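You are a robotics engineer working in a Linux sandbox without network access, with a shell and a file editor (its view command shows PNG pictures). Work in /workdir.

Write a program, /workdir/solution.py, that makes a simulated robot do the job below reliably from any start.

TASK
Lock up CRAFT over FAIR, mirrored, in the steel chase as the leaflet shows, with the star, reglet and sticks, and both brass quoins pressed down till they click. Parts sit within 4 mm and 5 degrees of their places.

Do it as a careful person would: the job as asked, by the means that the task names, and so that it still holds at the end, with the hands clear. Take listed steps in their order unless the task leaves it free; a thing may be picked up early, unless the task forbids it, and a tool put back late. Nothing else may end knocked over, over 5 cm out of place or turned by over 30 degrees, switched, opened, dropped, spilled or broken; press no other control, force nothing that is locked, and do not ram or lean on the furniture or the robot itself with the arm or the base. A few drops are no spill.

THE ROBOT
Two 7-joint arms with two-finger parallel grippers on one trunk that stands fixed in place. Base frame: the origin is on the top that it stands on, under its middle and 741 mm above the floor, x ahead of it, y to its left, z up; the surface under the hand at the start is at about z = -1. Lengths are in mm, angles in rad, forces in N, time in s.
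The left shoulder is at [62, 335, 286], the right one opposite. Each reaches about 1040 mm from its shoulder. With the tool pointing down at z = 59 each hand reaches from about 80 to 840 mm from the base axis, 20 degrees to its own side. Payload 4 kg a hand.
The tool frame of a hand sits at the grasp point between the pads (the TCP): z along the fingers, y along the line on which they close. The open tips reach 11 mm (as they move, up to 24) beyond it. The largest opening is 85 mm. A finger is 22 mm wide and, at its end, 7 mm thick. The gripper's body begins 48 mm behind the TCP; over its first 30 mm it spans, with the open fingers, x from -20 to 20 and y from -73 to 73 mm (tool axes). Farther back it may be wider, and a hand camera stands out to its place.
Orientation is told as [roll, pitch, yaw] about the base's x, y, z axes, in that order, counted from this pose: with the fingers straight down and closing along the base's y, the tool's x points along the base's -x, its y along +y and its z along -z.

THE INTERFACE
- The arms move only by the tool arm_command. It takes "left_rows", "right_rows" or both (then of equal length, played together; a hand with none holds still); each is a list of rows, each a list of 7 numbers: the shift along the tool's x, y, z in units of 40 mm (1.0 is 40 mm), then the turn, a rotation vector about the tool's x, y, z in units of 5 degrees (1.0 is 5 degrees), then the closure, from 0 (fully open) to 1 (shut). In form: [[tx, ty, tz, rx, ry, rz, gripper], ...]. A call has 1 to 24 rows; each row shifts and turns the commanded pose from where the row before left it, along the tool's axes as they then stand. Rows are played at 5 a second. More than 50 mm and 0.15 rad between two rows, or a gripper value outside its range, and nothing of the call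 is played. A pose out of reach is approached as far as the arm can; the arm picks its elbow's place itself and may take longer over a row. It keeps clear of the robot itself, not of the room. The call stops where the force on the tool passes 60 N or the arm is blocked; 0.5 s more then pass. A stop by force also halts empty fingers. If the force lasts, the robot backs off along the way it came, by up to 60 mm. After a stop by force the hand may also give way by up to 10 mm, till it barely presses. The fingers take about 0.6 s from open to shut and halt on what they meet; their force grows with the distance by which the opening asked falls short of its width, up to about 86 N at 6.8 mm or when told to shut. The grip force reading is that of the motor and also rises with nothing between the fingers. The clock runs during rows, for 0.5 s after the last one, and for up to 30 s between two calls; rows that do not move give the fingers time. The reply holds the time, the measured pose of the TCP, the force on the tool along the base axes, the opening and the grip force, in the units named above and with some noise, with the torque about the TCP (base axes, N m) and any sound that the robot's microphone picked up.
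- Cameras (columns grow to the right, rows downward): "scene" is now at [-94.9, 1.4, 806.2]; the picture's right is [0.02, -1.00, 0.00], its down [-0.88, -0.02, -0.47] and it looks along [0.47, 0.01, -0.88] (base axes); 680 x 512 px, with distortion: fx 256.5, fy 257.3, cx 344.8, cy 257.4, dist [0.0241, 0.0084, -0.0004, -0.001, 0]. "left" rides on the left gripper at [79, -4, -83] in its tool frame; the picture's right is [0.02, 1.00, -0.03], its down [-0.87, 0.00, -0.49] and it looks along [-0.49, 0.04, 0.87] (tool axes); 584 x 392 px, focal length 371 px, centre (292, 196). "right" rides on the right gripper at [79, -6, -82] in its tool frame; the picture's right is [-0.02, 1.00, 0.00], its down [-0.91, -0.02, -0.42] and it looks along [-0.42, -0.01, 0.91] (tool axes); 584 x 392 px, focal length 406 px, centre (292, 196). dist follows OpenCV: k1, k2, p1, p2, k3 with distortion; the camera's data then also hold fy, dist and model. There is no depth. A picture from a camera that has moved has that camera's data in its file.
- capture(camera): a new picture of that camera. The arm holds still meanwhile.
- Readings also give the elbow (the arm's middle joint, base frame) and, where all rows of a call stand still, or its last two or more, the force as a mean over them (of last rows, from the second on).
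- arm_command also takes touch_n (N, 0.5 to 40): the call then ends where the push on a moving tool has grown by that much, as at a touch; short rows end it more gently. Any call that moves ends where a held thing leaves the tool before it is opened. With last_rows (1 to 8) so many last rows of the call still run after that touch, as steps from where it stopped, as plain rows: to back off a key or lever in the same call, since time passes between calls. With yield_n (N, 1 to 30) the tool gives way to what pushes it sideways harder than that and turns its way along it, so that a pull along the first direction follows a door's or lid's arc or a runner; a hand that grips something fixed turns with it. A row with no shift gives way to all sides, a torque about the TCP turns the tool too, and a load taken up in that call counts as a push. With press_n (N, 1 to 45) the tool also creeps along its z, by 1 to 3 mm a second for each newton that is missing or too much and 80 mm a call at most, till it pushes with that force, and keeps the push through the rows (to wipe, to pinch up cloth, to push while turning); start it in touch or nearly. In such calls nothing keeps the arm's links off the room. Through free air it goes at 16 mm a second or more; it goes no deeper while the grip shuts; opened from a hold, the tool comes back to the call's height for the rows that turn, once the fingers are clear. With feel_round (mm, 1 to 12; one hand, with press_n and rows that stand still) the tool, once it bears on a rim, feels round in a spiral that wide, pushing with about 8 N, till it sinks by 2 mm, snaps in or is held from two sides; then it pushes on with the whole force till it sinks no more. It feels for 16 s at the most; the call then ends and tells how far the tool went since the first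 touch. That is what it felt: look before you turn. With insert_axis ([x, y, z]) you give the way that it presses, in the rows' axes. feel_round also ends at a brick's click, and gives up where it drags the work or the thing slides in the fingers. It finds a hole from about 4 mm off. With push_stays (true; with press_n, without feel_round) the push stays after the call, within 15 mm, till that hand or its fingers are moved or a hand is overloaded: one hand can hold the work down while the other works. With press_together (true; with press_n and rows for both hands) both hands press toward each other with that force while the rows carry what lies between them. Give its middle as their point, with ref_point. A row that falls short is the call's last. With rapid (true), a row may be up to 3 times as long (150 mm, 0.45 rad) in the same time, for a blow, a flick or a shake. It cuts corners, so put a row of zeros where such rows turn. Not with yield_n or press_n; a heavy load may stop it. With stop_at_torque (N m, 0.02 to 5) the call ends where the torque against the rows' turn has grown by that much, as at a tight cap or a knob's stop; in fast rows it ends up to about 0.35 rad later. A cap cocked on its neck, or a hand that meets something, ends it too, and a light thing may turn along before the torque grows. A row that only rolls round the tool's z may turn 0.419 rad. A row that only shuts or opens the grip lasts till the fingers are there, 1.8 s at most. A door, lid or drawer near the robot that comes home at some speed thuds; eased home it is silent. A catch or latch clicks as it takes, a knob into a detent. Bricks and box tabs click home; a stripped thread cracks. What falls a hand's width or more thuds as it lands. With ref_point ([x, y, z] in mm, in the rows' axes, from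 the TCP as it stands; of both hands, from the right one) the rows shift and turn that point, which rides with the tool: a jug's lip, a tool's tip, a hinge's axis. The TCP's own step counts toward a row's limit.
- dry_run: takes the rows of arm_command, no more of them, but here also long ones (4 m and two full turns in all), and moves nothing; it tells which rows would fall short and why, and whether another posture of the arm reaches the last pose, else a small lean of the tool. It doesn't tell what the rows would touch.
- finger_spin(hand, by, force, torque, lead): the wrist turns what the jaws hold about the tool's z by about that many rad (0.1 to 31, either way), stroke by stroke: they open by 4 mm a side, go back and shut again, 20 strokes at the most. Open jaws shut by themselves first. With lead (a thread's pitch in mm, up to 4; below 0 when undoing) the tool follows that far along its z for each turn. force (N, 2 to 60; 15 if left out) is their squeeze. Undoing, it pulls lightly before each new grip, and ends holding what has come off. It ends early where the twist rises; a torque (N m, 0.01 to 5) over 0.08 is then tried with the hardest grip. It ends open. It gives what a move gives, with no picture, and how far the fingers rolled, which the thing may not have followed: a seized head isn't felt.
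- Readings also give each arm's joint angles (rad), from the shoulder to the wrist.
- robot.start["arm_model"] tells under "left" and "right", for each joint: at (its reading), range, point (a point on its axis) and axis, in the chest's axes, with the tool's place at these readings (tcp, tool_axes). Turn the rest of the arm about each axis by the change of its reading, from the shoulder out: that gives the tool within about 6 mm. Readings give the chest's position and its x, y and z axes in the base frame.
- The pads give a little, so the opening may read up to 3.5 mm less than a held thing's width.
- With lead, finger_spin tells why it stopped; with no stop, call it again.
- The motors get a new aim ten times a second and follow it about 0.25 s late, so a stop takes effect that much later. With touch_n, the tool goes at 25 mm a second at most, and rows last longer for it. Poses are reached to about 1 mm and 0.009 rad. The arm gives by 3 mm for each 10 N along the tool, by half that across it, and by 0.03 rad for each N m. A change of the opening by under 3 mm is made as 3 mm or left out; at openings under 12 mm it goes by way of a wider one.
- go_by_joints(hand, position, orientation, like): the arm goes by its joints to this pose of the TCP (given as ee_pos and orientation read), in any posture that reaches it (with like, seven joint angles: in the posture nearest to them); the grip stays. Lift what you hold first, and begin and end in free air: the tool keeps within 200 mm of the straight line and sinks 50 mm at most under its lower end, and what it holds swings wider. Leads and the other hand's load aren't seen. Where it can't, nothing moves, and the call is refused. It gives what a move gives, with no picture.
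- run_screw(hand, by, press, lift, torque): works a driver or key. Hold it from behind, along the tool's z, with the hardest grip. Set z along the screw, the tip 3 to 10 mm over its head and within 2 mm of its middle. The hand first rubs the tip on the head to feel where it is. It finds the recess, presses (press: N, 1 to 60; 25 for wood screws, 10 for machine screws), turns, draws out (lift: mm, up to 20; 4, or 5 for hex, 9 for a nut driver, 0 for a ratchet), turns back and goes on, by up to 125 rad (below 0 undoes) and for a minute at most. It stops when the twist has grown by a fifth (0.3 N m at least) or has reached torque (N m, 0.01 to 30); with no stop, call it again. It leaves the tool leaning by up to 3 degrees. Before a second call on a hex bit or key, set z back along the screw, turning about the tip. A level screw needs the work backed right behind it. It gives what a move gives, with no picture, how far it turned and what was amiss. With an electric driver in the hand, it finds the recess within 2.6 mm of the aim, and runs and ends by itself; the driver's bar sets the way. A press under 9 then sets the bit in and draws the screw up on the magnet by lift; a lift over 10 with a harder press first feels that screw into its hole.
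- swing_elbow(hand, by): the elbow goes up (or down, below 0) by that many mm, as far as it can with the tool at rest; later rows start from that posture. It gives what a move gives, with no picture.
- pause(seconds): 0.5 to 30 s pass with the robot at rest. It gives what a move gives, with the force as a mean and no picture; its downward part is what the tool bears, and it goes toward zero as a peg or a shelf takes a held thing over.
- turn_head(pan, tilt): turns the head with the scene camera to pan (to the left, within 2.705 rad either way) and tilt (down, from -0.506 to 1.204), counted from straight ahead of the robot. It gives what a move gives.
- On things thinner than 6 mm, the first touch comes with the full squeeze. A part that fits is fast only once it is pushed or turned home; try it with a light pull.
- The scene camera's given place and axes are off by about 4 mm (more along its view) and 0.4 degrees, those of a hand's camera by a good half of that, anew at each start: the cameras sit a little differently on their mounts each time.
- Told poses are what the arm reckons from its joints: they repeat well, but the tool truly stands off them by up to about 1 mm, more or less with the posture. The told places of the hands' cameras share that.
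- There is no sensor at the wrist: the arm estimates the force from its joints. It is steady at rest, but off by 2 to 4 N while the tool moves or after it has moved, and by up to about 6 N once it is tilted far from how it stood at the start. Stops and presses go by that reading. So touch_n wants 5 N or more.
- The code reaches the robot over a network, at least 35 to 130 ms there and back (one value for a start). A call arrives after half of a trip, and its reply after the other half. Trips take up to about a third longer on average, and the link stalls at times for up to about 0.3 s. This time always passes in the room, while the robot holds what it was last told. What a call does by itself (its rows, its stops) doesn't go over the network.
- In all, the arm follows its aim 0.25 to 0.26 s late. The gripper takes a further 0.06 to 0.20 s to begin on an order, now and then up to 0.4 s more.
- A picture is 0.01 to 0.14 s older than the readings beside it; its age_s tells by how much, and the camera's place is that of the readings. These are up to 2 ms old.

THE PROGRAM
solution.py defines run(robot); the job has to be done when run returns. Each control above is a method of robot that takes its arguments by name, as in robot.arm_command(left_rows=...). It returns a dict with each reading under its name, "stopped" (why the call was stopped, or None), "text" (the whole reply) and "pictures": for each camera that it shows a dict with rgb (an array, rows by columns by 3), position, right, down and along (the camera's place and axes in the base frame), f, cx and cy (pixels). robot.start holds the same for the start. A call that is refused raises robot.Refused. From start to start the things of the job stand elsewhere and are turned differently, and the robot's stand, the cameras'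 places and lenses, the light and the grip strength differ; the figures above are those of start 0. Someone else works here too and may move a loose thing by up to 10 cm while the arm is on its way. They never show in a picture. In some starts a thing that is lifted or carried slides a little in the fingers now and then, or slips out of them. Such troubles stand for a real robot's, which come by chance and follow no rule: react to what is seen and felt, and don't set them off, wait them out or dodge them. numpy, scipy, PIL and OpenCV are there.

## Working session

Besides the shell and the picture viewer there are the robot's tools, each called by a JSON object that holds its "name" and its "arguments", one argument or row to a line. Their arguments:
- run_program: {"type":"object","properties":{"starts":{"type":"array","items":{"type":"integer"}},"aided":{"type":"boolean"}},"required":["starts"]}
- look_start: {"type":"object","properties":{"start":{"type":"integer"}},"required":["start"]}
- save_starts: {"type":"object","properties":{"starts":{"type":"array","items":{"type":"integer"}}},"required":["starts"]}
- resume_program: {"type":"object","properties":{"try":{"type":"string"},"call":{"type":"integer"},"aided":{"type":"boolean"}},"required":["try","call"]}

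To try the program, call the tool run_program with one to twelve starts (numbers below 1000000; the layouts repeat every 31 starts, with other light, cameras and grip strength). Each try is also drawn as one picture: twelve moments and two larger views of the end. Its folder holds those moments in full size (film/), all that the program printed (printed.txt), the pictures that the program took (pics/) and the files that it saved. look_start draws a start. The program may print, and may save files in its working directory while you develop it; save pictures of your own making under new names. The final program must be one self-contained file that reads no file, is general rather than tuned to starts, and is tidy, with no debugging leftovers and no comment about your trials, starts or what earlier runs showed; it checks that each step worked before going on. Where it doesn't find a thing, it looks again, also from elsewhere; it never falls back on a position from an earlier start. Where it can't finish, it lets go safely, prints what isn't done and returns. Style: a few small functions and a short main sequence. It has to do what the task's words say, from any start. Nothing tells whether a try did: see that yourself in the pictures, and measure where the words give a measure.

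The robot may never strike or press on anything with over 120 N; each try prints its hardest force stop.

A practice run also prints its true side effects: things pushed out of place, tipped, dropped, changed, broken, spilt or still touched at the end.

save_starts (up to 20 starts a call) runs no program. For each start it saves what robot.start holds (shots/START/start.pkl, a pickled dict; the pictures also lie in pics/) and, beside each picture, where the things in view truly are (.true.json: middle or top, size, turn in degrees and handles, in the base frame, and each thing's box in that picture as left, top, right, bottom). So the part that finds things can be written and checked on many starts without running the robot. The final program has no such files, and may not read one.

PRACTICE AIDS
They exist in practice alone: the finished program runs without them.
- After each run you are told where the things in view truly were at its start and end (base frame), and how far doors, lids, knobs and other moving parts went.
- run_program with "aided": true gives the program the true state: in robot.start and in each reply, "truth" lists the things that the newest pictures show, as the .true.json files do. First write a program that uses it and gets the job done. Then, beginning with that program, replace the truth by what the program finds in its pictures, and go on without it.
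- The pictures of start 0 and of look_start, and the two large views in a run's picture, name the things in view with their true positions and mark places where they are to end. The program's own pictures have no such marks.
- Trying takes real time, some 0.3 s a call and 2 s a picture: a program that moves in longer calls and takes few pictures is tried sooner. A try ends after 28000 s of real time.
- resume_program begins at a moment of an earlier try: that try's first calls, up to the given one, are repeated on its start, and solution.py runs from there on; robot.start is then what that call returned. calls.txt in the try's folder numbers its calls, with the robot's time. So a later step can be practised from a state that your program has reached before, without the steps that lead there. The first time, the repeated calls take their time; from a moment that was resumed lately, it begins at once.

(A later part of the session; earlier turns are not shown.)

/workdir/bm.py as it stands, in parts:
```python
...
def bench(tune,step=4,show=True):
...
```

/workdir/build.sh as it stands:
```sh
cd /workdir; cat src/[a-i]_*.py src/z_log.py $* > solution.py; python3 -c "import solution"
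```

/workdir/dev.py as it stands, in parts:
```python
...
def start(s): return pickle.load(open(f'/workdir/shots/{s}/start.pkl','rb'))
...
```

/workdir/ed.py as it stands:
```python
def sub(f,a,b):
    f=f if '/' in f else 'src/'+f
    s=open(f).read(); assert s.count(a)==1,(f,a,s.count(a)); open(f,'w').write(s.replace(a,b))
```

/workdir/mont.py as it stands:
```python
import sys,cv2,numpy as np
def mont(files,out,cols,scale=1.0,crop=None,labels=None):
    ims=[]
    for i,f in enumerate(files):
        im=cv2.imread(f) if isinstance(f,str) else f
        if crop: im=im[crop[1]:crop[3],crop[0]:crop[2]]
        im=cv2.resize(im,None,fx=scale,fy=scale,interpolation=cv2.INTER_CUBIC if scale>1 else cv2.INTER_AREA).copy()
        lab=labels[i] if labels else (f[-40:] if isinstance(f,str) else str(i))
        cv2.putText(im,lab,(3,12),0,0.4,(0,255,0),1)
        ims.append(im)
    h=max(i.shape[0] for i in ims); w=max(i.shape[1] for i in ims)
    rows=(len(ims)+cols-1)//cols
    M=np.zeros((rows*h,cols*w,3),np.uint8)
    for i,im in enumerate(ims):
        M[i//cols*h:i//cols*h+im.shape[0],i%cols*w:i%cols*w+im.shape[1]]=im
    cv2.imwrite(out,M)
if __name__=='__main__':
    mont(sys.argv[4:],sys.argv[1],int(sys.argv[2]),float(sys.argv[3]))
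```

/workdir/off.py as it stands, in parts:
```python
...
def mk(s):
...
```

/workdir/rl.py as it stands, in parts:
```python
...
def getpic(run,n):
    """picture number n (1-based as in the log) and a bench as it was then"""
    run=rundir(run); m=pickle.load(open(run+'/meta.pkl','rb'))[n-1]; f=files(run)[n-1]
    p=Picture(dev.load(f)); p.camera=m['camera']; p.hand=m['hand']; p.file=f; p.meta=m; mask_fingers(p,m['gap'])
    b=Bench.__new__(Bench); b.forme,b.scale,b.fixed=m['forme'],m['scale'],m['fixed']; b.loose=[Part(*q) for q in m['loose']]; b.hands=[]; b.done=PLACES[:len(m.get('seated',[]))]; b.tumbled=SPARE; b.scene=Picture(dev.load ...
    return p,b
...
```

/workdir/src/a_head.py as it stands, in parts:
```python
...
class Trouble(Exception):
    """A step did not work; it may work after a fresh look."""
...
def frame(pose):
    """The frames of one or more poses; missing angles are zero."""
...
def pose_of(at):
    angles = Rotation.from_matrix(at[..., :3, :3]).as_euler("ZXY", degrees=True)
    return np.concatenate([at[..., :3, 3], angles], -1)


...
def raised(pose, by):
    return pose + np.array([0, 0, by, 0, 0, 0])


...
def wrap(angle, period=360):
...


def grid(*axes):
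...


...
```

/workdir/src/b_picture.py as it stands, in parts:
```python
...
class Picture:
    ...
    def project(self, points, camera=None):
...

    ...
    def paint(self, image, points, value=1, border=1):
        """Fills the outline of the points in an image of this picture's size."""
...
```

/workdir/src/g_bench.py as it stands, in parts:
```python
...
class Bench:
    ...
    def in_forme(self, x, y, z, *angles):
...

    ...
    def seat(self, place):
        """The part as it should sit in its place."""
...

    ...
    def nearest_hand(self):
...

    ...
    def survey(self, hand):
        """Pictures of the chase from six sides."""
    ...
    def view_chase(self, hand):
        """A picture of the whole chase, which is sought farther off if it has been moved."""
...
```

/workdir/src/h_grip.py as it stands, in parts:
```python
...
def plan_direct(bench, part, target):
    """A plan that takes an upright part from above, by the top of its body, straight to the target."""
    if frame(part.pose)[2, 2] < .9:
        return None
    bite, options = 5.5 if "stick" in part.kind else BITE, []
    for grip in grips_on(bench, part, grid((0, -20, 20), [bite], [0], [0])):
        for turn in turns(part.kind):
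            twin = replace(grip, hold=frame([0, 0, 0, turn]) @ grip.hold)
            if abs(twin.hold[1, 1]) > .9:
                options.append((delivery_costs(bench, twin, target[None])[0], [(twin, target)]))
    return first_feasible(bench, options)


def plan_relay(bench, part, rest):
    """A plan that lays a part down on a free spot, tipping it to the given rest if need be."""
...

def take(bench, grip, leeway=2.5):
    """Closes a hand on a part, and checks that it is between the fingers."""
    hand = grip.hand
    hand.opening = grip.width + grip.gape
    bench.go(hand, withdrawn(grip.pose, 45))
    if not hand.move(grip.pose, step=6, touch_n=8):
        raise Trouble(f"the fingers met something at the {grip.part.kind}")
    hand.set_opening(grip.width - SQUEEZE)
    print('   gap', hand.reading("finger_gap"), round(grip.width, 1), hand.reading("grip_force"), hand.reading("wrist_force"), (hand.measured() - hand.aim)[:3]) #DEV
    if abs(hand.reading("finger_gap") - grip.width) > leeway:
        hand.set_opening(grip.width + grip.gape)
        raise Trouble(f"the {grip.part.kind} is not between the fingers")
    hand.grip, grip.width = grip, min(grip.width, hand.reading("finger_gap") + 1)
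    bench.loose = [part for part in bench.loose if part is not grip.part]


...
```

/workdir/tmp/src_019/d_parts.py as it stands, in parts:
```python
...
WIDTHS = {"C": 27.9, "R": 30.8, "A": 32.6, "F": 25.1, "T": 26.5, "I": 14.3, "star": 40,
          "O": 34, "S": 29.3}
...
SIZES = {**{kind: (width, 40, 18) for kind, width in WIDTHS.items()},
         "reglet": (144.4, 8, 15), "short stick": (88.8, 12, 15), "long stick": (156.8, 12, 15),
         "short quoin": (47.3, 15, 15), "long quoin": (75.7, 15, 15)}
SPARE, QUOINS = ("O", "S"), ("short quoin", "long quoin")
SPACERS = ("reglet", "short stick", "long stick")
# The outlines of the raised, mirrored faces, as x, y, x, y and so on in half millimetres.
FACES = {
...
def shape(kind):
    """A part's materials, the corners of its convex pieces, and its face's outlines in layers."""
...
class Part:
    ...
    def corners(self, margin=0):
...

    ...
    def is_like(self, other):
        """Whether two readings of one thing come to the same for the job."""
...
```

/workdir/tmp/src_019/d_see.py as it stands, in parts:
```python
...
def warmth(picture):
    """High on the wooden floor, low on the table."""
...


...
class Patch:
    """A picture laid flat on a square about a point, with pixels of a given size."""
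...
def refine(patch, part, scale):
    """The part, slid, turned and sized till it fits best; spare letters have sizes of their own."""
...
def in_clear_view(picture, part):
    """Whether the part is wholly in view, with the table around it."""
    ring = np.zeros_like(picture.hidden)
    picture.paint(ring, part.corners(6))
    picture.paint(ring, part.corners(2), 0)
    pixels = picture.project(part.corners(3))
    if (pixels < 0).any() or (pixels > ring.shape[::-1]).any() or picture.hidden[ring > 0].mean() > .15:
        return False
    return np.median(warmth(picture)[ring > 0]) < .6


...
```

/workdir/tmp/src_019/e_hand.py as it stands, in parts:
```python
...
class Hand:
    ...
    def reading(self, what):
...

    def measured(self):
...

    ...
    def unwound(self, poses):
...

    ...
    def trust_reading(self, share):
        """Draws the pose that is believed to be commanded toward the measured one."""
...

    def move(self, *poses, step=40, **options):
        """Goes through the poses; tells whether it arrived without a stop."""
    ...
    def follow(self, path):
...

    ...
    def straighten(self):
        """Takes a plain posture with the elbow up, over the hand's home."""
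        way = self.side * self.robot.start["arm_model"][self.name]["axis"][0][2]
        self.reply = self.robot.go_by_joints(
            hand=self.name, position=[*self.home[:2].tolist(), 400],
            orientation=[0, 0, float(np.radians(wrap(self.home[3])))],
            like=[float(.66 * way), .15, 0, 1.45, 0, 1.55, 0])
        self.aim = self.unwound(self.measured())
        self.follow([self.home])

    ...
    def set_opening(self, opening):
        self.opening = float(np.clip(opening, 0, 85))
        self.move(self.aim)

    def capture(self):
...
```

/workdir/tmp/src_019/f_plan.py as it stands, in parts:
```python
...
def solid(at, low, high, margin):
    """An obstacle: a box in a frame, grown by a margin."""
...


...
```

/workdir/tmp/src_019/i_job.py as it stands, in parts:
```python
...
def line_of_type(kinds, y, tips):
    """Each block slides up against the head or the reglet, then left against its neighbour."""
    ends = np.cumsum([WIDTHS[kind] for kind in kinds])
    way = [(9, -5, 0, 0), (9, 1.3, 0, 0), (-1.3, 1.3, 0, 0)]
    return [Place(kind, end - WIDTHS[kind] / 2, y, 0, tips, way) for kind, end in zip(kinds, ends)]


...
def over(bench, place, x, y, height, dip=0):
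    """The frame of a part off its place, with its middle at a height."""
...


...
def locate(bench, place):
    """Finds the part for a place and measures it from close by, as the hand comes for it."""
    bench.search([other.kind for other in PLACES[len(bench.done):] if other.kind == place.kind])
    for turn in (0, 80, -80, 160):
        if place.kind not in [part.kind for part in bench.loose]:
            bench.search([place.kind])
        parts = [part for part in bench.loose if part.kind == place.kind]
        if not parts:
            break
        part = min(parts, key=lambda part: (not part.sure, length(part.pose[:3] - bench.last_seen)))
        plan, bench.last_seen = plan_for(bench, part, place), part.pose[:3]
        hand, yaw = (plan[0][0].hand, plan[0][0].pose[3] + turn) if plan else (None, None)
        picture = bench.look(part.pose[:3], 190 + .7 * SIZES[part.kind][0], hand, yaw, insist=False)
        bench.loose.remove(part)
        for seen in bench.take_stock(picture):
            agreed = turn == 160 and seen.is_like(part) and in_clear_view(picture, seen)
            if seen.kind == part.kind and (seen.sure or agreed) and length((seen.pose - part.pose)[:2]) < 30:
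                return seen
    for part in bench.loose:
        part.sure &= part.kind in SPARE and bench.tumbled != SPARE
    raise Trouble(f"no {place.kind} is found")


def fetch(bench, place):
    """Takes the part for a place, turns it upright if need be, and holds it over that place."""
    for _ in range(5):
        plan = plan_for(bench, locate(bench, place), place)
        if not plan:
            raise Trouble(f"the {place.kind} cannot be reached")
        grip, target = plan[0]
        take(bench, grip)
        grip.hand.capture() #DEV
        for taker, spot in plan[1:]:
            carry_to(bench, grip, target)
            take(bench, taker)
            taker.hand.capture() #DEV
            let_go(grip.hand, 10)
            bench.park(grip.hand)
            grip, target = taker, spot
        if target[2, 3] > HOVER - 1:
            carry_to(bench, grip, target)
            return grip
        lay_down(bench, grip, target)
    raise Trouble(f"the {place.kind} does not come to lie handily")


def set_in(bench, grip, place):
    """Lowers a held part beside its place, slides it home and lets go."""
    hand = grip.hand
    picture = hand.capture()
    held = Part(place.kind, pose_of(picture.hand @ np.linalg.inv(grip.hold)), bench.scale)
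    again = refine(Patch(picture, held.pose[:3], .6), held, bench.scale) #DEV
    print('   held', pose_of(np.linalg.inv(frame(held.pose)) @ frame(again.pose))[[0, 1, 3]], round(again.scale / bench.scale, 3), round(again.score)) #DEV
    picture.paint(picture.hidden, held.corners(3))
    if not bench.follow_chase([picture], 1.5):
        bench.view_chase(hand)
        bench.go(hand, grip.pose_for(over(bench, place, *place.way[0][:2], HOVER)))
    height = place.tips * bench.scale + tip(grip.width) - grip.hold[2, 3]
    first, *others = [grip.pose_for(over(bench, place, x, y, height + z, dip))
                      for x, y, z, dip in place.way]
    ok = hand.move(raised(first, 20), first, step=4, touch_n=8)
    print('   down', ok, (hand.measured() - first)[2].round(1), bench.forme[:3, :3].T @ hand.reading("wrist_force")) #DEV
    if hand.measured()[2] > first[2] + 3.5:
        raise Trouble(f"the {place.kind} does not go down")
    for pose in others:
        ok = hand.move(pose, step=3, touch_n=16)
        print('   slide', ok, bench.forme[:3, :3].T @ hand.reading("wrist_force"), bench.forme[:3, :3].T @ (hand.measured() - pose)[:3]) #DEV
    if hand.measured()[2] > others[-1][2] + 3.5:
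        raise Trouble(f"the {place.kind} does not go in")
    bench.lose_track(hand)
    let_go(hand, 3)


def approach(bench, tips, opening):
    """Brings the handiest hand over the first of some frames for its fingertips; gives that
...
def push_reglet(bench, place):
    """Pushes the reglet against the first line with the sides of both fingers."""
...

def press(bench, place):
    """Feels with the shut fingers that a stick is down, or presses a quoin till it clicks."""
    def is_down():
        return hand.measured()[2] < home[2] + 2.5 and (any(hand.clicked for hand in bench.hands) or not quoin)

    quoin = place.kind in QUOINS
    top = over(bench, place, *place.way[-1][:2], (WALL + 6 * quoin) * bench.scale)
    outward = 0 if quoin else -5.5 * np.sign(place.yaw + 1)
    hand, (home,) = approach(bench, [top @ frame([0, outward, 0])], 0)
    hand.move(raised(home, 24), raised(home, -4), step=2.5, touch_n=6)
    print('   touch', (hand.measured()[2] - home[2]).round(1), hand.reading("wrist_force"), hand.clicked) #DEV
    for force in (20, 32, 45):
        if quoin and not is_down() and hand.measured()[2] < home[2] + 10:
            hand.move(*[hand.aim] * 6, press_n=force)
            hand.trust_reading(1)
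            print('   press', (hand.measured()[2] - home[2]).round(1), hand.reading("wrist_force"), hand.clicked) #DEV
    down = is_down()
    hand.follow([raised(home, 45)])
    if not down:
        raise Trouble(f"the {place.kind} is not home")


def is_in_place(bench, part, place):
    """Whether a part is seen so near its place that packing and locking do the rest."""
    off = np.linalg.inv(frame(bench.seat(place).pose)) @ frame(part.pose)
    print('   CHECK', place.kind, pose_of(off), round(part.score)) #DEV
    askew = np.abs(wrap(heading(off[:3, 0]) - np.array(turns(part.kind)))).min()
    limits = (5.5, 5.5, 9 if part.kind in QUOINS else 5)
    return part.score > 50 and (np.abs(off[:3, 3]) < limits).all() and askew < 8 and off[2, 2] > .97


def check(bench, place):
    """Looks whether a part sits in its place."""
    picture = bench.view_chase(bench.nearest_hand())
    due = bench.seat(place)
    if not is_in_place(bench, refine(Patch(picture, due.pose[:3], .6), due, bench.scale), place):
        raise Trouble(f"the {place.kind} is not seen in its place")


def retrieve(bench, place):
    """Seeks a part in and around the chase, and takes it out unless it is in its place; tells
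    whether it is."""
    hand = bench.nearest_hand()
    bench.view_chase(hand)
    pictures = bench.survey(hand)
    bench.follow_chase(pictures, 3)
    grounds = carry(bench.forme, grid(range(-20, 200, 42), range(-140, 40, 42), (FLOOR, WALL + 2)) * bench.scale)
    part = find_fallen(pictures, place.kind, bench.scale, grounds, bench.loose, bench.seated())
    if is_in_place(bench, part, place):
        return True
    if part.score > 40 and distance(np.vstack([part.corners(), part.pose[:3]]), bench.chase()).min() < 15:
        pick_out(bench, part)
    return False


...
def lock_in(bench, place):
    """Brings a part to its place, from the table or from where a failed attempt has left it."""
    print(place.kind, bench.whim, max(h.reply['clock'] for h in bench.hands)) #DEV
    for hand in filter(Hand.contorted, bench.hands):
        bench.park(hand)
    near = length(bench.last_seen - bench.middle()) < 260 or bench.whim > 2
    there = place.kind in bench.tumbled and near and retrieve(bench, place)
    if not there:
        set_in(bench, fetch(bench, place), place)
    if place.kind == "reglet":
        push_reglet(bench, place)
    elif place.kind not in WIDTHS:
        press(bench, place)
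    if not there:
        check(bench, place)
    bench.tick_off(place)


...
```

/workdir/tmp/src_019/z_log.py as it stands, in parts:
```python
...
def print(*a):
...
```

```bash
cd /workdir; sed -n 414,424p runs/019_start276/calls.txt | cut -c1-250; cat > solution.py <<'E'
import numpy as np
def run(robot):
    def show(tag,r=None):
        c=robot.capture(camera='left')
        print(tag, r and (r['left_ee_pos'],r['left_wrist_force'],r['left_finger_gap']))
        print('    ',[(t['name'][:8],t['centre'],t.get('turn',t.get('yaw_deg'))) for t in c['truth'] if any(k in t['name'] for k in ('letter r','letter i','star','chase'))])
    print(robot.start['left_ee_pos'],robot.start['left_wrist_force'])
    show('held')
    g=1-43.2/85
    show('open',robot.arm_command(left_rows=[[0,0,0,0,0,0,g]]*2))
    for k in (2,3,10,30):
        show('up',robot.arm_command(left_rows=[[0,0,-k/40,0,0,0,g],[0,0,0,0,0,0,g]]))
E
```

```text
414 746.9 s arm_command
415 747.0 s capture
416 749.7 s arm_command
417 751.1 s arm_command
418 752.7 s arm_command
419 754.1 s arm_command
420 755.5 s arm_command
421 755.6 s dry_run
422 758.1 s arm_command
423 758.2 s capture
424 758.5 s dry_run
```

{"name": "resume_program", "arguments": {
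  "try": "019_start276",
  "call": 418,
  "aided": true
}}

```text
start 276: the program ran to its end; ended at 758 s after 11 calls; force stops 0; side effects: none; picture: runs/021_start276/film.png
truly, at the start (base frame, mm): letter c type block middle [542.0, -213.0, 7.0], turned -5.0 degrees; letter r type block middle [139.0, 271.0, 7.0], turned -170.0 degrees; letter a type block middle [407.0, 188.0, 7.0], turned -38.0 degrees; letter f type block middle [206.0, 158.0, 7.0], turned 146.0 degrees; letter t type block middle [98.0, -160.0, 7.0], turned 63.0 degrees; letter f type block middle [328.0, -111.0, 7.0], turned -86.0 degrees; letter a type block middle [245.0, -202.0, 7.0], turned 58.0 degrees; letter i type block middle [407.0, 402.0, 7.0], turned -65.0 degrees; letter r type block middle [450.0, -283.0, 7.0], turned 169.0 degrees; star type block middle [371.0, 467.0, 7.0], turned 76.0 degrees; thin red reglet middle [269.0, 338.0, 4.0], turned -8.0 degrees; short spacing stick middle [283.0, 263.0, 4.0], turned -54.0 degrees; long spacing stick middle [446.0, 15.0, 4.0], turned -79.0 degrees; short quoin middle [326.0, -380.0, 4.0], turned 174.0 degrees; long quoin middle [441.0, -363.0, 4.0], turned 21.0 degrees; letter s type block middle [413.0, -169.0, 8.0], turned -70.0 degrees
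truly, at the end (base frame, mm): letter c type block middle [374.0, -12.0, 11.0], turned -88.0 degrees; letter r type block middle [318.0, 59.0, 11.0], turned -95.0 degrees; letter a type block middle [370.0, 51.0, 11.0], turned -89.0 degrees; letter f type block middle [370.0, 80.0, 11.0], turned -89.0 degrees; letter t type block middle [369.0, 106.0, 11.0], turned -88.0 degrees; letter f type block middle [328.0, -111.0, 7.0], turned -86.0 degrees; letter a type block middle [245.0, -202.0, 7.0], turned 58.0 degrees; letter i type block middle [321.0, 30.0, 11.0], turned -89.0 degrees; letter r type block middle [371.0, 18.0, 11.0], turned -89.0 degrees; star type block middle [319.0, 97.0, 11.0], turned 2.0 degrees; thin red reglet middle [345.0, 46.0, 8.0], turned 91.0 degrees; short spacing stick middle [283.0, 263.0, 4.0], turned -54.0 degrees; long spacing stick middle [446.0, 15.0, 4.0], turned -79.0 degrees; short quoin middle [326.0, -380.0, 4.0], turned 174.0 degrees; long quoin middle [441.0, -363.0, 4.0], turned 21.0 degrees; steel chase middle [334.0, 33.0, 6.0], turned -88.0 degrees
[322.5, 35.5, 41.9] [-2.1, -4.4, -1.1]
held None
     [('letter r', [320.0, 62.0, 12.0], None), ('letter i', [323.0, 36.0, 20.0], None), ('letter r', [372.0, 19.0, 11.0], None), ('star typ', [319.0, 97.0, 11.0], None), ('steel ch', [334.0, 33.0, 6.0], None)]
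open ([321.8, 37.0, 42.9], [-1.0, -0.8, 1.9], 42.9)
     [('letter r', [318.0, 59.0, 11.0], None), ('letter i', [321.0, 30.0, 11.0], None), ('letter r', [370.0, 19.0, 14.0], None), ('star typ', [319.0, 97.0, 11.0], None), ('steel ch', [334.0, 33.0, 6.0], None)]
up ([321.7, 37.4, 43.8], [-0.4, -0.5, -1.8], 42.9)
     [('letter r', [318.0, 59.0, 11.0], None), ('letter i', [321.0, 30.0, 11.0], None), ('letter r', [371.0, 18.0, 11.0], None), ('star typ', [319.0, 97.0, 11.0], None), ('steel ch', [334.0, 33.0, 6.0], None)]
up ([321.5, 37.3, 46.6], [-0.3, 0.8, -1.8], 42.9)
     [('letter r', [318.0, 59.0, 11.0], None), ('letter i', [321.0, 30.0, 11.0], None), ('letter r', [371.0, 18.0, 11.0], None), ('star typ', [319.0, 97.0, 11.0], None), ('steel ch', [334.0, 33.0, 6.0], None)]
up ([321.2, 37.4, 56.7], [-0.3, 0.2, -0.9], 42.9)
     [('letter r', [318.0, 59.0, 11.0], None), ('letter i', [321.0, 30.0, 11.0], None), ('letter r', [371.0, 18.0, 11.0], None), ('star typ', [319.0, 97.0, 11.0], None), ('steel ch', [334.0, 33.0, 6.0], None)]
up ([321.5, 37.2, 86.9], [-1.6, 0.2, 0.0], 42.9)
     [('letter r', [318.0, 59.0, 11.0], None), ('letter i', [321.0, 30.0, 11.0], None), ('letter r', [371.0, 18.0, 11.0], None), ('star typ', [319.0, 97.0, 11.0], None), ('steel ch', [334.0, 33.0, 6.0], None)]
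```

```bash
cd /workdir; grep -c from_edge src/g_bench.py; python3 - <<'E'
from ed import sub
sub('d_see.py','''    """Whether the part is wholly in view, with the table around it."""
    ring = np.zeros_like(picture.hidden)
    picture.paint(ring, part.corners(6))
    picture.paint(ring, part.corners(2), 0)
    pixels = picture.project(part.corners(3))
    if (pixels < 0).any() or (pixels > ring.shape[::-1]).any() or picture.hidden[ring > 0].mean() > .15:
        return False
    return np.median(warmth(picture)[ring > 0]) < .6
''','''    """Whether the part is in view, with the table around it."""
    zones, pixels = np.zeros_like(picture.hidden), picture.project(part.corners(3))
    picture.paint(zones, part.corners(6), 1)
    picture.paint(zones, part.corners(2), 2)
    return ((pixels > 0).all() and (pixels < zones.shape[::-1]).all()
            and picture.hidden[zones == 2].mean() < .08
            and np.median(warmth(picture)[zones == 1]) < .6)
''')
sub('i_job.py','agreed = turn == 160 and seen.is_like(part) and in_clear_view(picture, seen)','agreed = turn == 160 and seen.is_like(part)')
sub('e_hand.py','''        self.reply = self.robot.go_by_joints(
            hand=self.name, position=[*self.home[:2].tolist(), 400],
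            orientation=[0, 0, float(np.radians(wrap(self.home[3])))],
            like=[float(.66 * way), .15, 0, 1.45, 0, 1.55, 0])
''','''        for _ in range(8):
            with suppress(self.robot.Refused):
                self.reply = self.robot.go_by_joints(
                    hand=self.name, position=[*self.home[:2].tolist(), 400],
                    orientation=[0, 0, float(np.radians(wrap(self.home[3])))],
                    like=[float(.66 * way), .15, 0, 1.45, 0, 1.55, 0])
                break
''')
sub('h_grip.py','''    """A plan that takes an upright part from above, by the top of its body, straight to the target."""''','''    """A plan that takes an upright part from above, by the top of its body, straight to the
    target. The fingers must not stand out beyond its left end, where its neighbour will be."""''')
sub('h_grip.py','grid((0, -20, 20), [bite], [0], [0])','grid((0, -5, 5, -20, 20), [bite], [0], [0])')
sub('h_grip.py','if abs(twin.hold[1, 1]) > .9:','if abs(twin.hold[1, 1]) > .9 and twin.hold[0, 3] + SIZES[part.kind][0] / 2 > 12:')
sub('i_job.py','''    """Each block slides up against the head or the reglet, then left against its neighbour."""
    ends = np.cumsum([WIDTHS[kind] for kind in kinds])
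    way = [(9, -5, 0, 0), (9, 1.3, 0, 0), (-1.3, 1.3, 0, 0)]
''','''    """Each block slides up against the head or the reglet, then left against its neighbour,
    and eases off."""
    ends = np.cumsum([WIDTHS[kind] for kind in kinds])
    way = [(10, -5, 0, 0), (10, 1.3, 0, 0), (-1.3, 1.3, 0, 0), (-.2, .2, 0, 0)]
''')
s=open('src/i_job.py').read()
a=s.index('def press('); b=s.index('def is_in_place')
s=s[:a]+'''def feel_stick(bench, place):
    """Tells, by a touch of the shut fingers on its outer edge, whether a stick is down in its slot."""
    top = over(bench, place, *place.way[-1][:2], WALL * bench.scale)
    hand, (home,) = approach(bench, [top @ frame([0, 5.5 if place.yaw else -5.5, 0])], 0)
    hand.move(raised(home, 24), raised(home, -6), step=2.5, touch_n=6)
    height = hand.measured()[2] - home[2]
    print('   touch', height.round(1), hand.reading("wrist_force"), hand.clicked) #DEV
    hand.follow([raised(home, 45)])
    return -1.8 < height < 2.5


def press_quoin(bench, place):
    """Presses a quoin with the shut fingers, harder each time; tells whether it has clicked home."""
    def is_home():
        return any(hand.clicked for hand in bench.hands) and abs(hand.measured()[2] - home[2]) < 2.5

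    top = over(bench, place, *place.way[-1][:2], (WALL + 6) * bench.scale)
    hand, (home,) = approach(bench, [top], 0)
    hand.move(raised(home, 24), raised(home, -4), step=2.5, touch_n=6)
    print('   touch', (hand.measured()[2] - home[2]).round(1), hand.reading("wrist_force"), hand.clicked) #DEV
    for force in (20, 32, 45, 45):
        if not is_home() and -2.5 < hand.measured()[2] - home[2] < 10:
            hand.move(*[hand.aim] * 6, press_n=force)
            hand.trust_reading(1)
            print('   press', (hand.measured()[2] - home[2]).round(1), hand.reading("wrist_force"), hand.clicked) #DEV
    locked = is_home()
    hand.follow([raised(home, 45)])
    return locked


'''+s[b:]
a=s.index('def check('); b=s.index('def retrieve')
s=s[:a]+'''def make_sure(bench, place):
    """Brings home a part that has been set in; tells whether it is heard, felt or seen to be there."""
    if place.kind in QUOINS:
        return press_quoin(bench, place)
    if place.kind in STICKS:
        return feel_stick(bench, place)
    if place.kind == "reglet":
        push_reglet(bench, place)
    picture = bench.view_chase(bench.nearest_hand())
    due = bench.seat(place)
    return is_in_place(bench, refine(Patch(picture, due.pose[:3], .6), due, bench.scale), place)


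'''+s[b:]
open('src/i_job.py','w').write(s)
sub('i_job.py','''    if is_in_place(bench, part, place):
        return True
''','''    if feel_stick(bench, place) if place.kind in STICKS else is_in_place(bench, part, place):
        return True
''')
sub('i_job.py','''    there = place.kind in bench.tumbled and near and retrieve(bench, place)
    if not there:
        set_in(bench, fetch(bench, place), place)
    if place.kind == "reglet":
        push_reglet(bench, place)
    elif place.kind not in WIDTHS:
        press(bench, place)
    if not there:
        check(bench, place)
''','''    there = place.kind in bench.tumbled and near and retrieve(bench, place)
    if not there:
        set_in(bench, fetch(bench, place), place)
    if not (there and place.kind in WIDTHS or make_sure(bench, place)):
        raise Trouble(f"the {place.kind} is not in its place")
''')
sub('d_parts.py','''SPARE, QUOINS = ("O", "S"), ("short quoin", "long quoin")
SPACERS = ("reglet", "short stick", "long stick")
''','''STICKS, QUOINS = ("short stick", "long stick"), ("short quoin", "long quoin")
SPARE, SPACERS = ("O", "S"), ("reglet", *STICKS)
''')
sub('h_grip.py','5.5 if "stick" in part.kind else BITE','5.5 if part.kind in STICKS else BITE')
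E
sh build.sh; grep -h " press " runs/019*/log.txt | sed 's/  */ /g' | cut -d' ' -f3- | paste - - - -; cat t26.py
```

```text
3
0.7 [-1.7 -0.8 19.7] False	0.4 [-3.6 -1.7 31.8] False	-0.4 [-5.4 -1.1 44.7] True	0.5 [-4.3 -4.3 19.6] False
-0.4 [-6.7 -3.9 32.4] True	-0.1 [-7.3 3.6 20.4] True	0.6 [-3.2 6.1 19.9] False	0.5 [-5.3 9.5 31. ] False
-0.4 [-7.8 13.6 44.3] True	1.0 [-1.2 -4.6 20. ] False	-0.2 [-3.6 -6.7 32.4] True	0.5 [-2.9 4.7 19.6] False
0.4 [-5. 8. 32.] False	-0.5 [-7.7 13. 45.2] True	0.7 [-1.8 3.9 19.3] False	-0.7 [-3. 5.8 32. ] True
-0.2 [-1. -5.1 21.2] True	0.7 [-1.9 2.6 19.7] False	0.4 [-3.5 4.8 32.2] False	-0.2 [-5.2 6.5 45.9] True
from off import *
import off
_p=rl.plan_for
def pf(b,part,pl):
    plan=_p(b,part,pl)
    if part.kind==sys.argv[2]: print(part.pose.round(),plan and [(g.hand.name,g.pose.round().tolist(),round(g.width),pose_of(t).round().tolist()) for g,t in plan])
    return plan
off.plan_for=pf
print(sim(int(sys.argv[1])))
```

```bash
cd /workdir; python3 - <<'E'
from ed import sub
sub('i_job.py','''    if feel_stick(bench, place) if place.kind in STICKS else is_in_place(bench, part, place):
''','''    if is_in_place(bench, part, place):
''')
sub('i_job.py','''    bench.view_chase(hand)
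    pictures = bench.survey(hand)
''','''    bench.view_chase(hand)
    if place.kind in STICKS and feel_stick(bench, place):
        return True
    pictures = bench.survey(hand)
''')
E
grep -A6 " touch " runs/019_start273/log.txt | cut -c1-150 | sed -n 15,26p; cat > solution.py <<'E'
import numpy as np
def run(robot):
    s=robot.start; h=min(('left','right'),key=lambda h:s[h+'_ee_pos'][2]); print(h,s[h+'_ee_pos'])
    for k in (6,3,3,3,2,2):
        r=robot.arm_command(**{h+'_rows':[[0,0,1/40,0,0,0,1]]*k+[[0,0,0,0,0,0,1]]})
        print(k,r[h+'_ee_pos'],r[h+'_wrist_force'],r['stopped'],'snap' in r['text'])
    r=robot.arm_command(**{h+'_rows':[[0,0,-1,0,0,0,1]]*2}); print(r[h+'_ee_pos'],r['stopped'])
E
```

```text
462/76   plan [('left', [155.0, -80.0, 28.0, 156.0, 0.0, 0.0], 21.1, [249.0, -153.0, 28.0, 150.0, 0.0, 0.0])]
--
527/84    touch 0.8 [ 0.7  0.5 -0.5] False
528/84    press 0.5 [-2.9  4.7 19.6] False
529/84    press 0.4 [-5.  8. 32.] False
530/84    ! ['heard: snap']
530/84    press -0.5 [-7.7 13.  45.2] True
534/85    chase [-0.6  -0.59 -0.06] 0.59
534/85    CHECK short quoin [ 1.13  0.73  0.   -0.    0.    0.  ] 109
--
597/91    touch 1.0 [ 0.7  0.7 -0.6] False
598/91    press 0.7 [-1.8  3.9 19.3] False
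```

{"name": "resume_program", "arguments": {
  "try": "019_start273",
  "call": 527
}}

```text
start 273: the program ran to its end; ended at 837 s after 7 calls; force stops 0; side effects: none; picture: runs/022_start273/film.png
truly, at the start (base frame, mm): letter c type block middle [336.0, 211.0, 11.0], turned -30.0 degrees; letter r type block middle [244.0, 378.0, 11.0], turned -140.0 degrees; letter a type block middle [452.0, -304.0, 11.0], turned 111.0 degrees; letter f type block middle [442.0, 213.0, 11.0], turned -24.0 degrees; letter t type block middle [135.0, 132.0, 11.0], turned -118.0 degrees; letter f type block middle [108.0, 219.0, 11.0], turned 125.0 degrees; letter a type block middle [233.0, -155.0, 11.0], turned 3.0 degrees; letter i type block middle [335.0, -131.0, 11.0], turned 158.0 degrees; letter r type block middle [187.0, -299.0, 11.0], turned 148.0 degrees; star type block middle [84.0, -84.0, 11.0], turned -36.0 degrees; thin red reglet middle [419.0, -17.0, 8.0], turned 87.0 degrees; short spacing stick middle [388.0, 413.0, 8.0], turned -148.0 degrees; long spacing stick middle [374.0, 348.0, 8.0], turned -7.0 degrees; short quoin middle [156.0, -81.0, 8.0], turned 66.0 degrees; long quoin middle [487.0, -396.0, 8.0], turned -26.0 degrees; letter o type block middle [488.0, 274.0, 18.0], turned 85.0 degrees
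truly, at the end (base frame, mm): letter c type block middle [344.0, -20.0, 15.0], turned -96.0 degrees; letter r type block middle [347.0, 10.0, 15.0], turned -96.0 degrees; letter a type block middle [299.0, 13.0, 15.0], turned -96.0 degrees; letter f type block middle [354.0, 70.0, 15.0], turned -96.0 degrees; letter t type block middle [357.0, 96.0, 15.0], turned -96.0 degrees; letter f type block middle [296.0, -16.0, 15.0], turned -96.0 degrees; letter a type block middle [351.0, 41.0, 15.0], turned -96.0 degrees; letter i type block middle [302.0, 37.0, 15.0], turned 84.0 degrees; letter r type block middle [304.0, 59.0, 15.0], turned -96.0 degrees; star type block middle [308.0, 95.0, 15.0], turned 84.0 degrees; thin red reglet middle [326.0, 40.0, 11.0], turned 84.0 degrees; short spacing stick middle [317.0, -39.0, 11.0], turned 174.0 degrees; long spacing stick middle [274.0, 39.0, 11.0], turned -96.0 degrees; short quoin middle [315.0, -53.0, 14.0], turned 84.0 degrees; long quoin middle [487.0, -396.0, 8.0], turned -26.0 degrees; steel chase middle [312.0, 29.0, 10.0], turned -96.0 degrees
left [311.9, -52.1, 49.9]
6 [312.1, -52.6, 49.7] [-1.3, 2.3, 11.1] None False
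3 [312.1, -52.6, 49.7] [-2.4, 4.0, 17.5] None False
3 [312.1, -52.6, 49.6] [-3.4, 5.8, 23.7] None False
3 [312.1, -52.6, 49.5] [-4.5, 7.3, 30.0] None False
2 [312.1, -52.6, 49.4] [-5.2, 8.4, 33.8] None False
2 [311.9, -52.7, 48.4] [-5.7, 8.8, 34.6] None True
[311.6, -52.7, 110.8] None
```

```bash
cd /workdir; python3 - <<'E'
from ed import sub
sub('i_job.py','(20, 32, 45, 45)','(20, 32, 45)')
sub('e_hand.py','''        self.opening = float(np.clip(opening, 0, 85))
        self.move(self.aim)
''','''        self.opening = float(np.clip(opening, 0, 85))
        self.move(*[self.aim] * 3)
''')
sub('i_job.py','''        grip, target = plan[0]
        take(bench, grip)
''','''        grip, target = plan[0]
        direct = len(plan) == 1 and target[2, 3] > HOVER - 1
        take(bench, grip, 2.5 if direct else 5)
''')
sub('i_job.py','''        if target[2, 3] > HOVER - 1:
''','''        if direct:
''')
sub('i_job.py','take(bench, taker)','take(bench, taker, 2.5)')
sub('h_grip.py','def take(bench, grip, leeway=2.5):','def take(bench, grip, leeway):')
E
cat off.py
```

```text
"""offline planner test over the layouts"""
import os; os.environ['OPENBLAS_NUM_THREADS']='1'
import rl
from mkset import *
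class FH(Hand):
    def move(s,*poses,step=40,**k): s.aim=np.array(poses[-1],float); return True
    def trust_reading(s,x): pass
    def can_follow(s,p): return True
    def contorted(s): return False
    def capture(s): return s
    def holds(s): return s.grip is not None
    def reading(s,w): return s.opening+SQUEEZE if w=='finger_gap' else Hand.reading(s,w)
def mk(s):
    L=LAY[s]; r=type('R',(),dict(start=dev.start(s),Refused=KeyError))(); b=Bench(r); b.hands=[FH(r,n) for n in SHOULDER]
    for h in b.hands: h.aim=h.home.copy()
    b.forme,b.scale,b.fixed=L['forme'],L['k'],L['fixed']; b.on_table=lambda p:(abs(p[:,1])<600)&(p[:,0]<900)
    for t in L['parts']:
        rest=ON_SIDE if t['tilt'] else UPRIGHT; yaw=t['yaw']
        for e in SET:
            if e['start']%31==s and e['truth']:
                for q in e['parts']:
                    if q['kind']==t['kind'] and length(q['pose'][:2]-t['xy'])<12: yaw,rest=q['pose'][3],tuple(q['pose'][4:])
        b.loose.append(Part(t['kind'],np.array([*t['xy'],resting_height(t['kind'],rest)*L['k'],yaw+SPIN*b.dice.random(),*rest]),L['k'],100,True))
    return b
SET=pickle.load(open('tmp/set.pkl','rb')); SPIN=float(os.environ.get('SPIN',0))
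rl.print=lambda *a:None
def sim(s):
    b=mk(s); out=[]; t0=time.time()
    for pl in PLACES:
        o=''
        try:
            for _ in range(4):
                ps=[p for p in b.loose if p.kind==pl.kind]
                if not ps: o='?'; break
                part=min(ps,key=lambda p:length(p.pose[:3]-b.middle())); plan=plan_for(b,part,pl)
                if not plan: raise Trouble(f'unreach {part.pose.round()}')
                h=b.look(part.pose[:3],190+.7*SIZES[part.kind][0],plan[0][0].hand,plan[0][0].pose[3],False)
                v=carry(frame(h.aim),h.mount[:3,3])-part.pose[:3]; a=np.degrees(np.arccos(v[2]/length(v))); o+=('x' if h is not plan[0][0].hand else '')+(f'({a:.0f})' if a>22 else '')
                plan=plan_for(b,part,pl)
                if not plan: raise Trouble(f'unreach2 {part.pose.round()}')
                g,t=plan[0]; g.width=max(g.width,9); take(b,g)
                for g2,t2 in plan[1:]: carry_to(b,g,t); take(b,g2); let_go(g.hand,10); b.park(g.hand); g,t=g2,t2; o+='H'
                if t[2,3]>HOVER-1: carry_to(b,g,t); let_go(g.hand,3); b.look(b.middle(),280,g.hand); break
                lay_down(b,g,t); o+='r'
        except Trouble as e:
            o+=' FAIL '+str(e)
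            for h in b.hands: h.aim=h.home.copy(); h.grip=None
            b.loose=[p for p in b.loose if p is not part]
        if o: out.append(f'{pl.kind}:{o}')
    return f"{s} {time.time()-t0:.0f}s "+', '.join(out)
if __name__=='__main__':
    with Pool(2) as pool:
        for x in pool.imap(sim,[int(a) for a in sys.argv[1:]] or range(31)): print(x,flush=True)
```

```bash
cd /workdir; python3 - <<'E'
from ed import sub
sub('./off.py',"b.on_table=lambda p:(abs(p[:,1])<600)&(p[:,0]<900)","b.top=solid(b.in_forme(*MIDDLE),(-675,-400,-999),(675,400,999),0)")
sub('./off.py',"take(b,g)","take(b,g,3)"); sub('./off.py',"take(b,g2)","take(b,g2,3)")
sub('./rl.py',"b.tumbled=SPARE;","b.tumbled=SPARE; b.top=solid(b.in_forme(*MIDDLE),(-675,-400,-999),(675,400,999),0);")
E
cat > t30.py <<'E'
from off import *
b=mk(16); p,b2=getpic('019_start264',67); b.forme,b.scale,b.fixed,b.loose,b.done=b2.forme,b2.scale,b2.fixed,b2.loose,b2.done
p,_=getpic('019_start264',66); h=b.hands[1]; h.aim=h.unwound(pose_of(p.hand)); print(h.aim)
part=[q for q in b.loose if q.kind=='C'][0]; print(part.pose)
ff=rl.first_feasible
def f2(b,o):
    for c,pl in sorted(o,key=lambda x:x[0])[:12]: print(round(c,2),pl[0][0].hand.name,pl[0][0].pose.round(),round(pl[0][0].cost,2),ff(b,[(c,pl)]) is not None)
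    return ff(b,o)
rl.first_feasible=f2
rl.plan_relay(b,part,UPRIGHT)
E
python3 t30.py
```

```text
[132.5  245.4   89.16 348.56  -0.08  44.86]
[ 57.1  248.31   8.75 267.5    0.     0.  ]
9.79 right [ 63. 231.  27. 292.   0.  45.] 6.24 True
9.79 right [ 54. 241.  27. 422.  -0. -15.] 6.74 True
9.86 right [ 63. 231.  25. 292.   0.  45.] 6.1 True
9.9 right [ 63. 233.  27. 292.   0.  45.] 6.37 True
9.97 right [ 63. 233.  25. 292.   0.  45.] 6.22 True
9.98 right [ 61. 235.  28. 112.   0. -30.] 6.37 True
10.24 right [ 61. 238.  28. 112.   0. -30.] 6.63 True
10.3 right [ 63. 236.  27. 292.   0.  45.] 6.77 True
10.37 right [ 63. 236.  25. 292.   0.  45.] 6.63 True
10.39 right [ 54. 241.  31. 422.  -0. -15.] 7.38 True
10.41 right [ 63. 231.  30. 292.   0.  45.] 6.86 True
10.53 right [ 63. 233.  30. 292.   0.  45.] 6.99 True
```

```bash
cd /workdir; sh build.sh; timeout 570 python3 off.py 2>&1 | cut -c1-200
```

```text
0 7s F:(25), A:(25), short quoin:r, long quoin:Hr
1 10s short quoin:rr, long quoin:(40)Hr
2 16s T:(39)r, A:r, F:r, short quoin:r, long quoin:Hr
3 8s R:(37)r, short quoin:r, long quoin:Hr
4 12s reglet:r, R:(26)r, short quoin:rr, long quoin:(40)Hr
5 9s R:r, I:(26), short quoin:r, long quoin:Hr
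6 9s R:(38)r, long stick:r, short quoin:r, long quoin:(42)Hr
7 9s T:(25), A:(25), R:(45)r, A:(25), short stick:(37), short quoin:(25)r, long quoin:Hr
8 5s A:?, long stick:x, short quoin:r, long quoin:Hr
9 11s R:(43)r(23), F:(43)r, short quoin:r, long quoin:Hr
10 8s short quoin:rr, long quoin:Hr
11 11s R:(39)r, reglet:(26)r, R:?, short quoin:r, long quoin:Hr
12 16s star:(36)r, I:(26)r(26), short quoin:rrr, long quoin:(36)Hr
13 11s star:(37)r, R:(39)r, short quoin:r, long quoin:Hr
14 5s R:(25), R:(25), A:x, short quoin:r, long quoin:Hr
15 9s R:(46)r, short quoin:(46)r, long quoin:(24)Hr
16 11s F:r, C:x(43)r, F:?, short quoin:(43)r(23), long quoin:Hr
17 6s reglet:x, short stick:?, short quoin:r, long quoin:Hr
18 15s R:(44)r, reglet:r, R:r, short stick:(24)r, short quoin:r
19 11s A:r, A:r, short quoin:r, long quoin:Hr
20 12s F:r, I:r, short quoin:r, long quoin:Hr
21 8s A:(23)r, short quoin:r, long quoin:(39)Hr
22 6s short stick:(38)r, short quoin:r(23), long quoin:Hr
23 12s F:r, I:(38)r, A:?, short quoin:r, long quoin:Hr
24 10s T:r, short quoin:r, long quoin:Hr
25 14s R:(39)r, F:(37), short quoin:rrr, long quoin:Hr
26 6s I:x(41), short quoin:r, long quoin:Hr
27 11s reglet:(26), R:(26)r, F:?, short stick:(25), short quoin:rr, long quoin:Hr
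28 9s R:(40)r, short quoin:r, long quoin:Hr
29 9s short stick:(24)r, short quoin:r(24), long quoin:rHr
30 9s A:(37)r, short stick:(25), short quoin:r, long quoin:Hr
```

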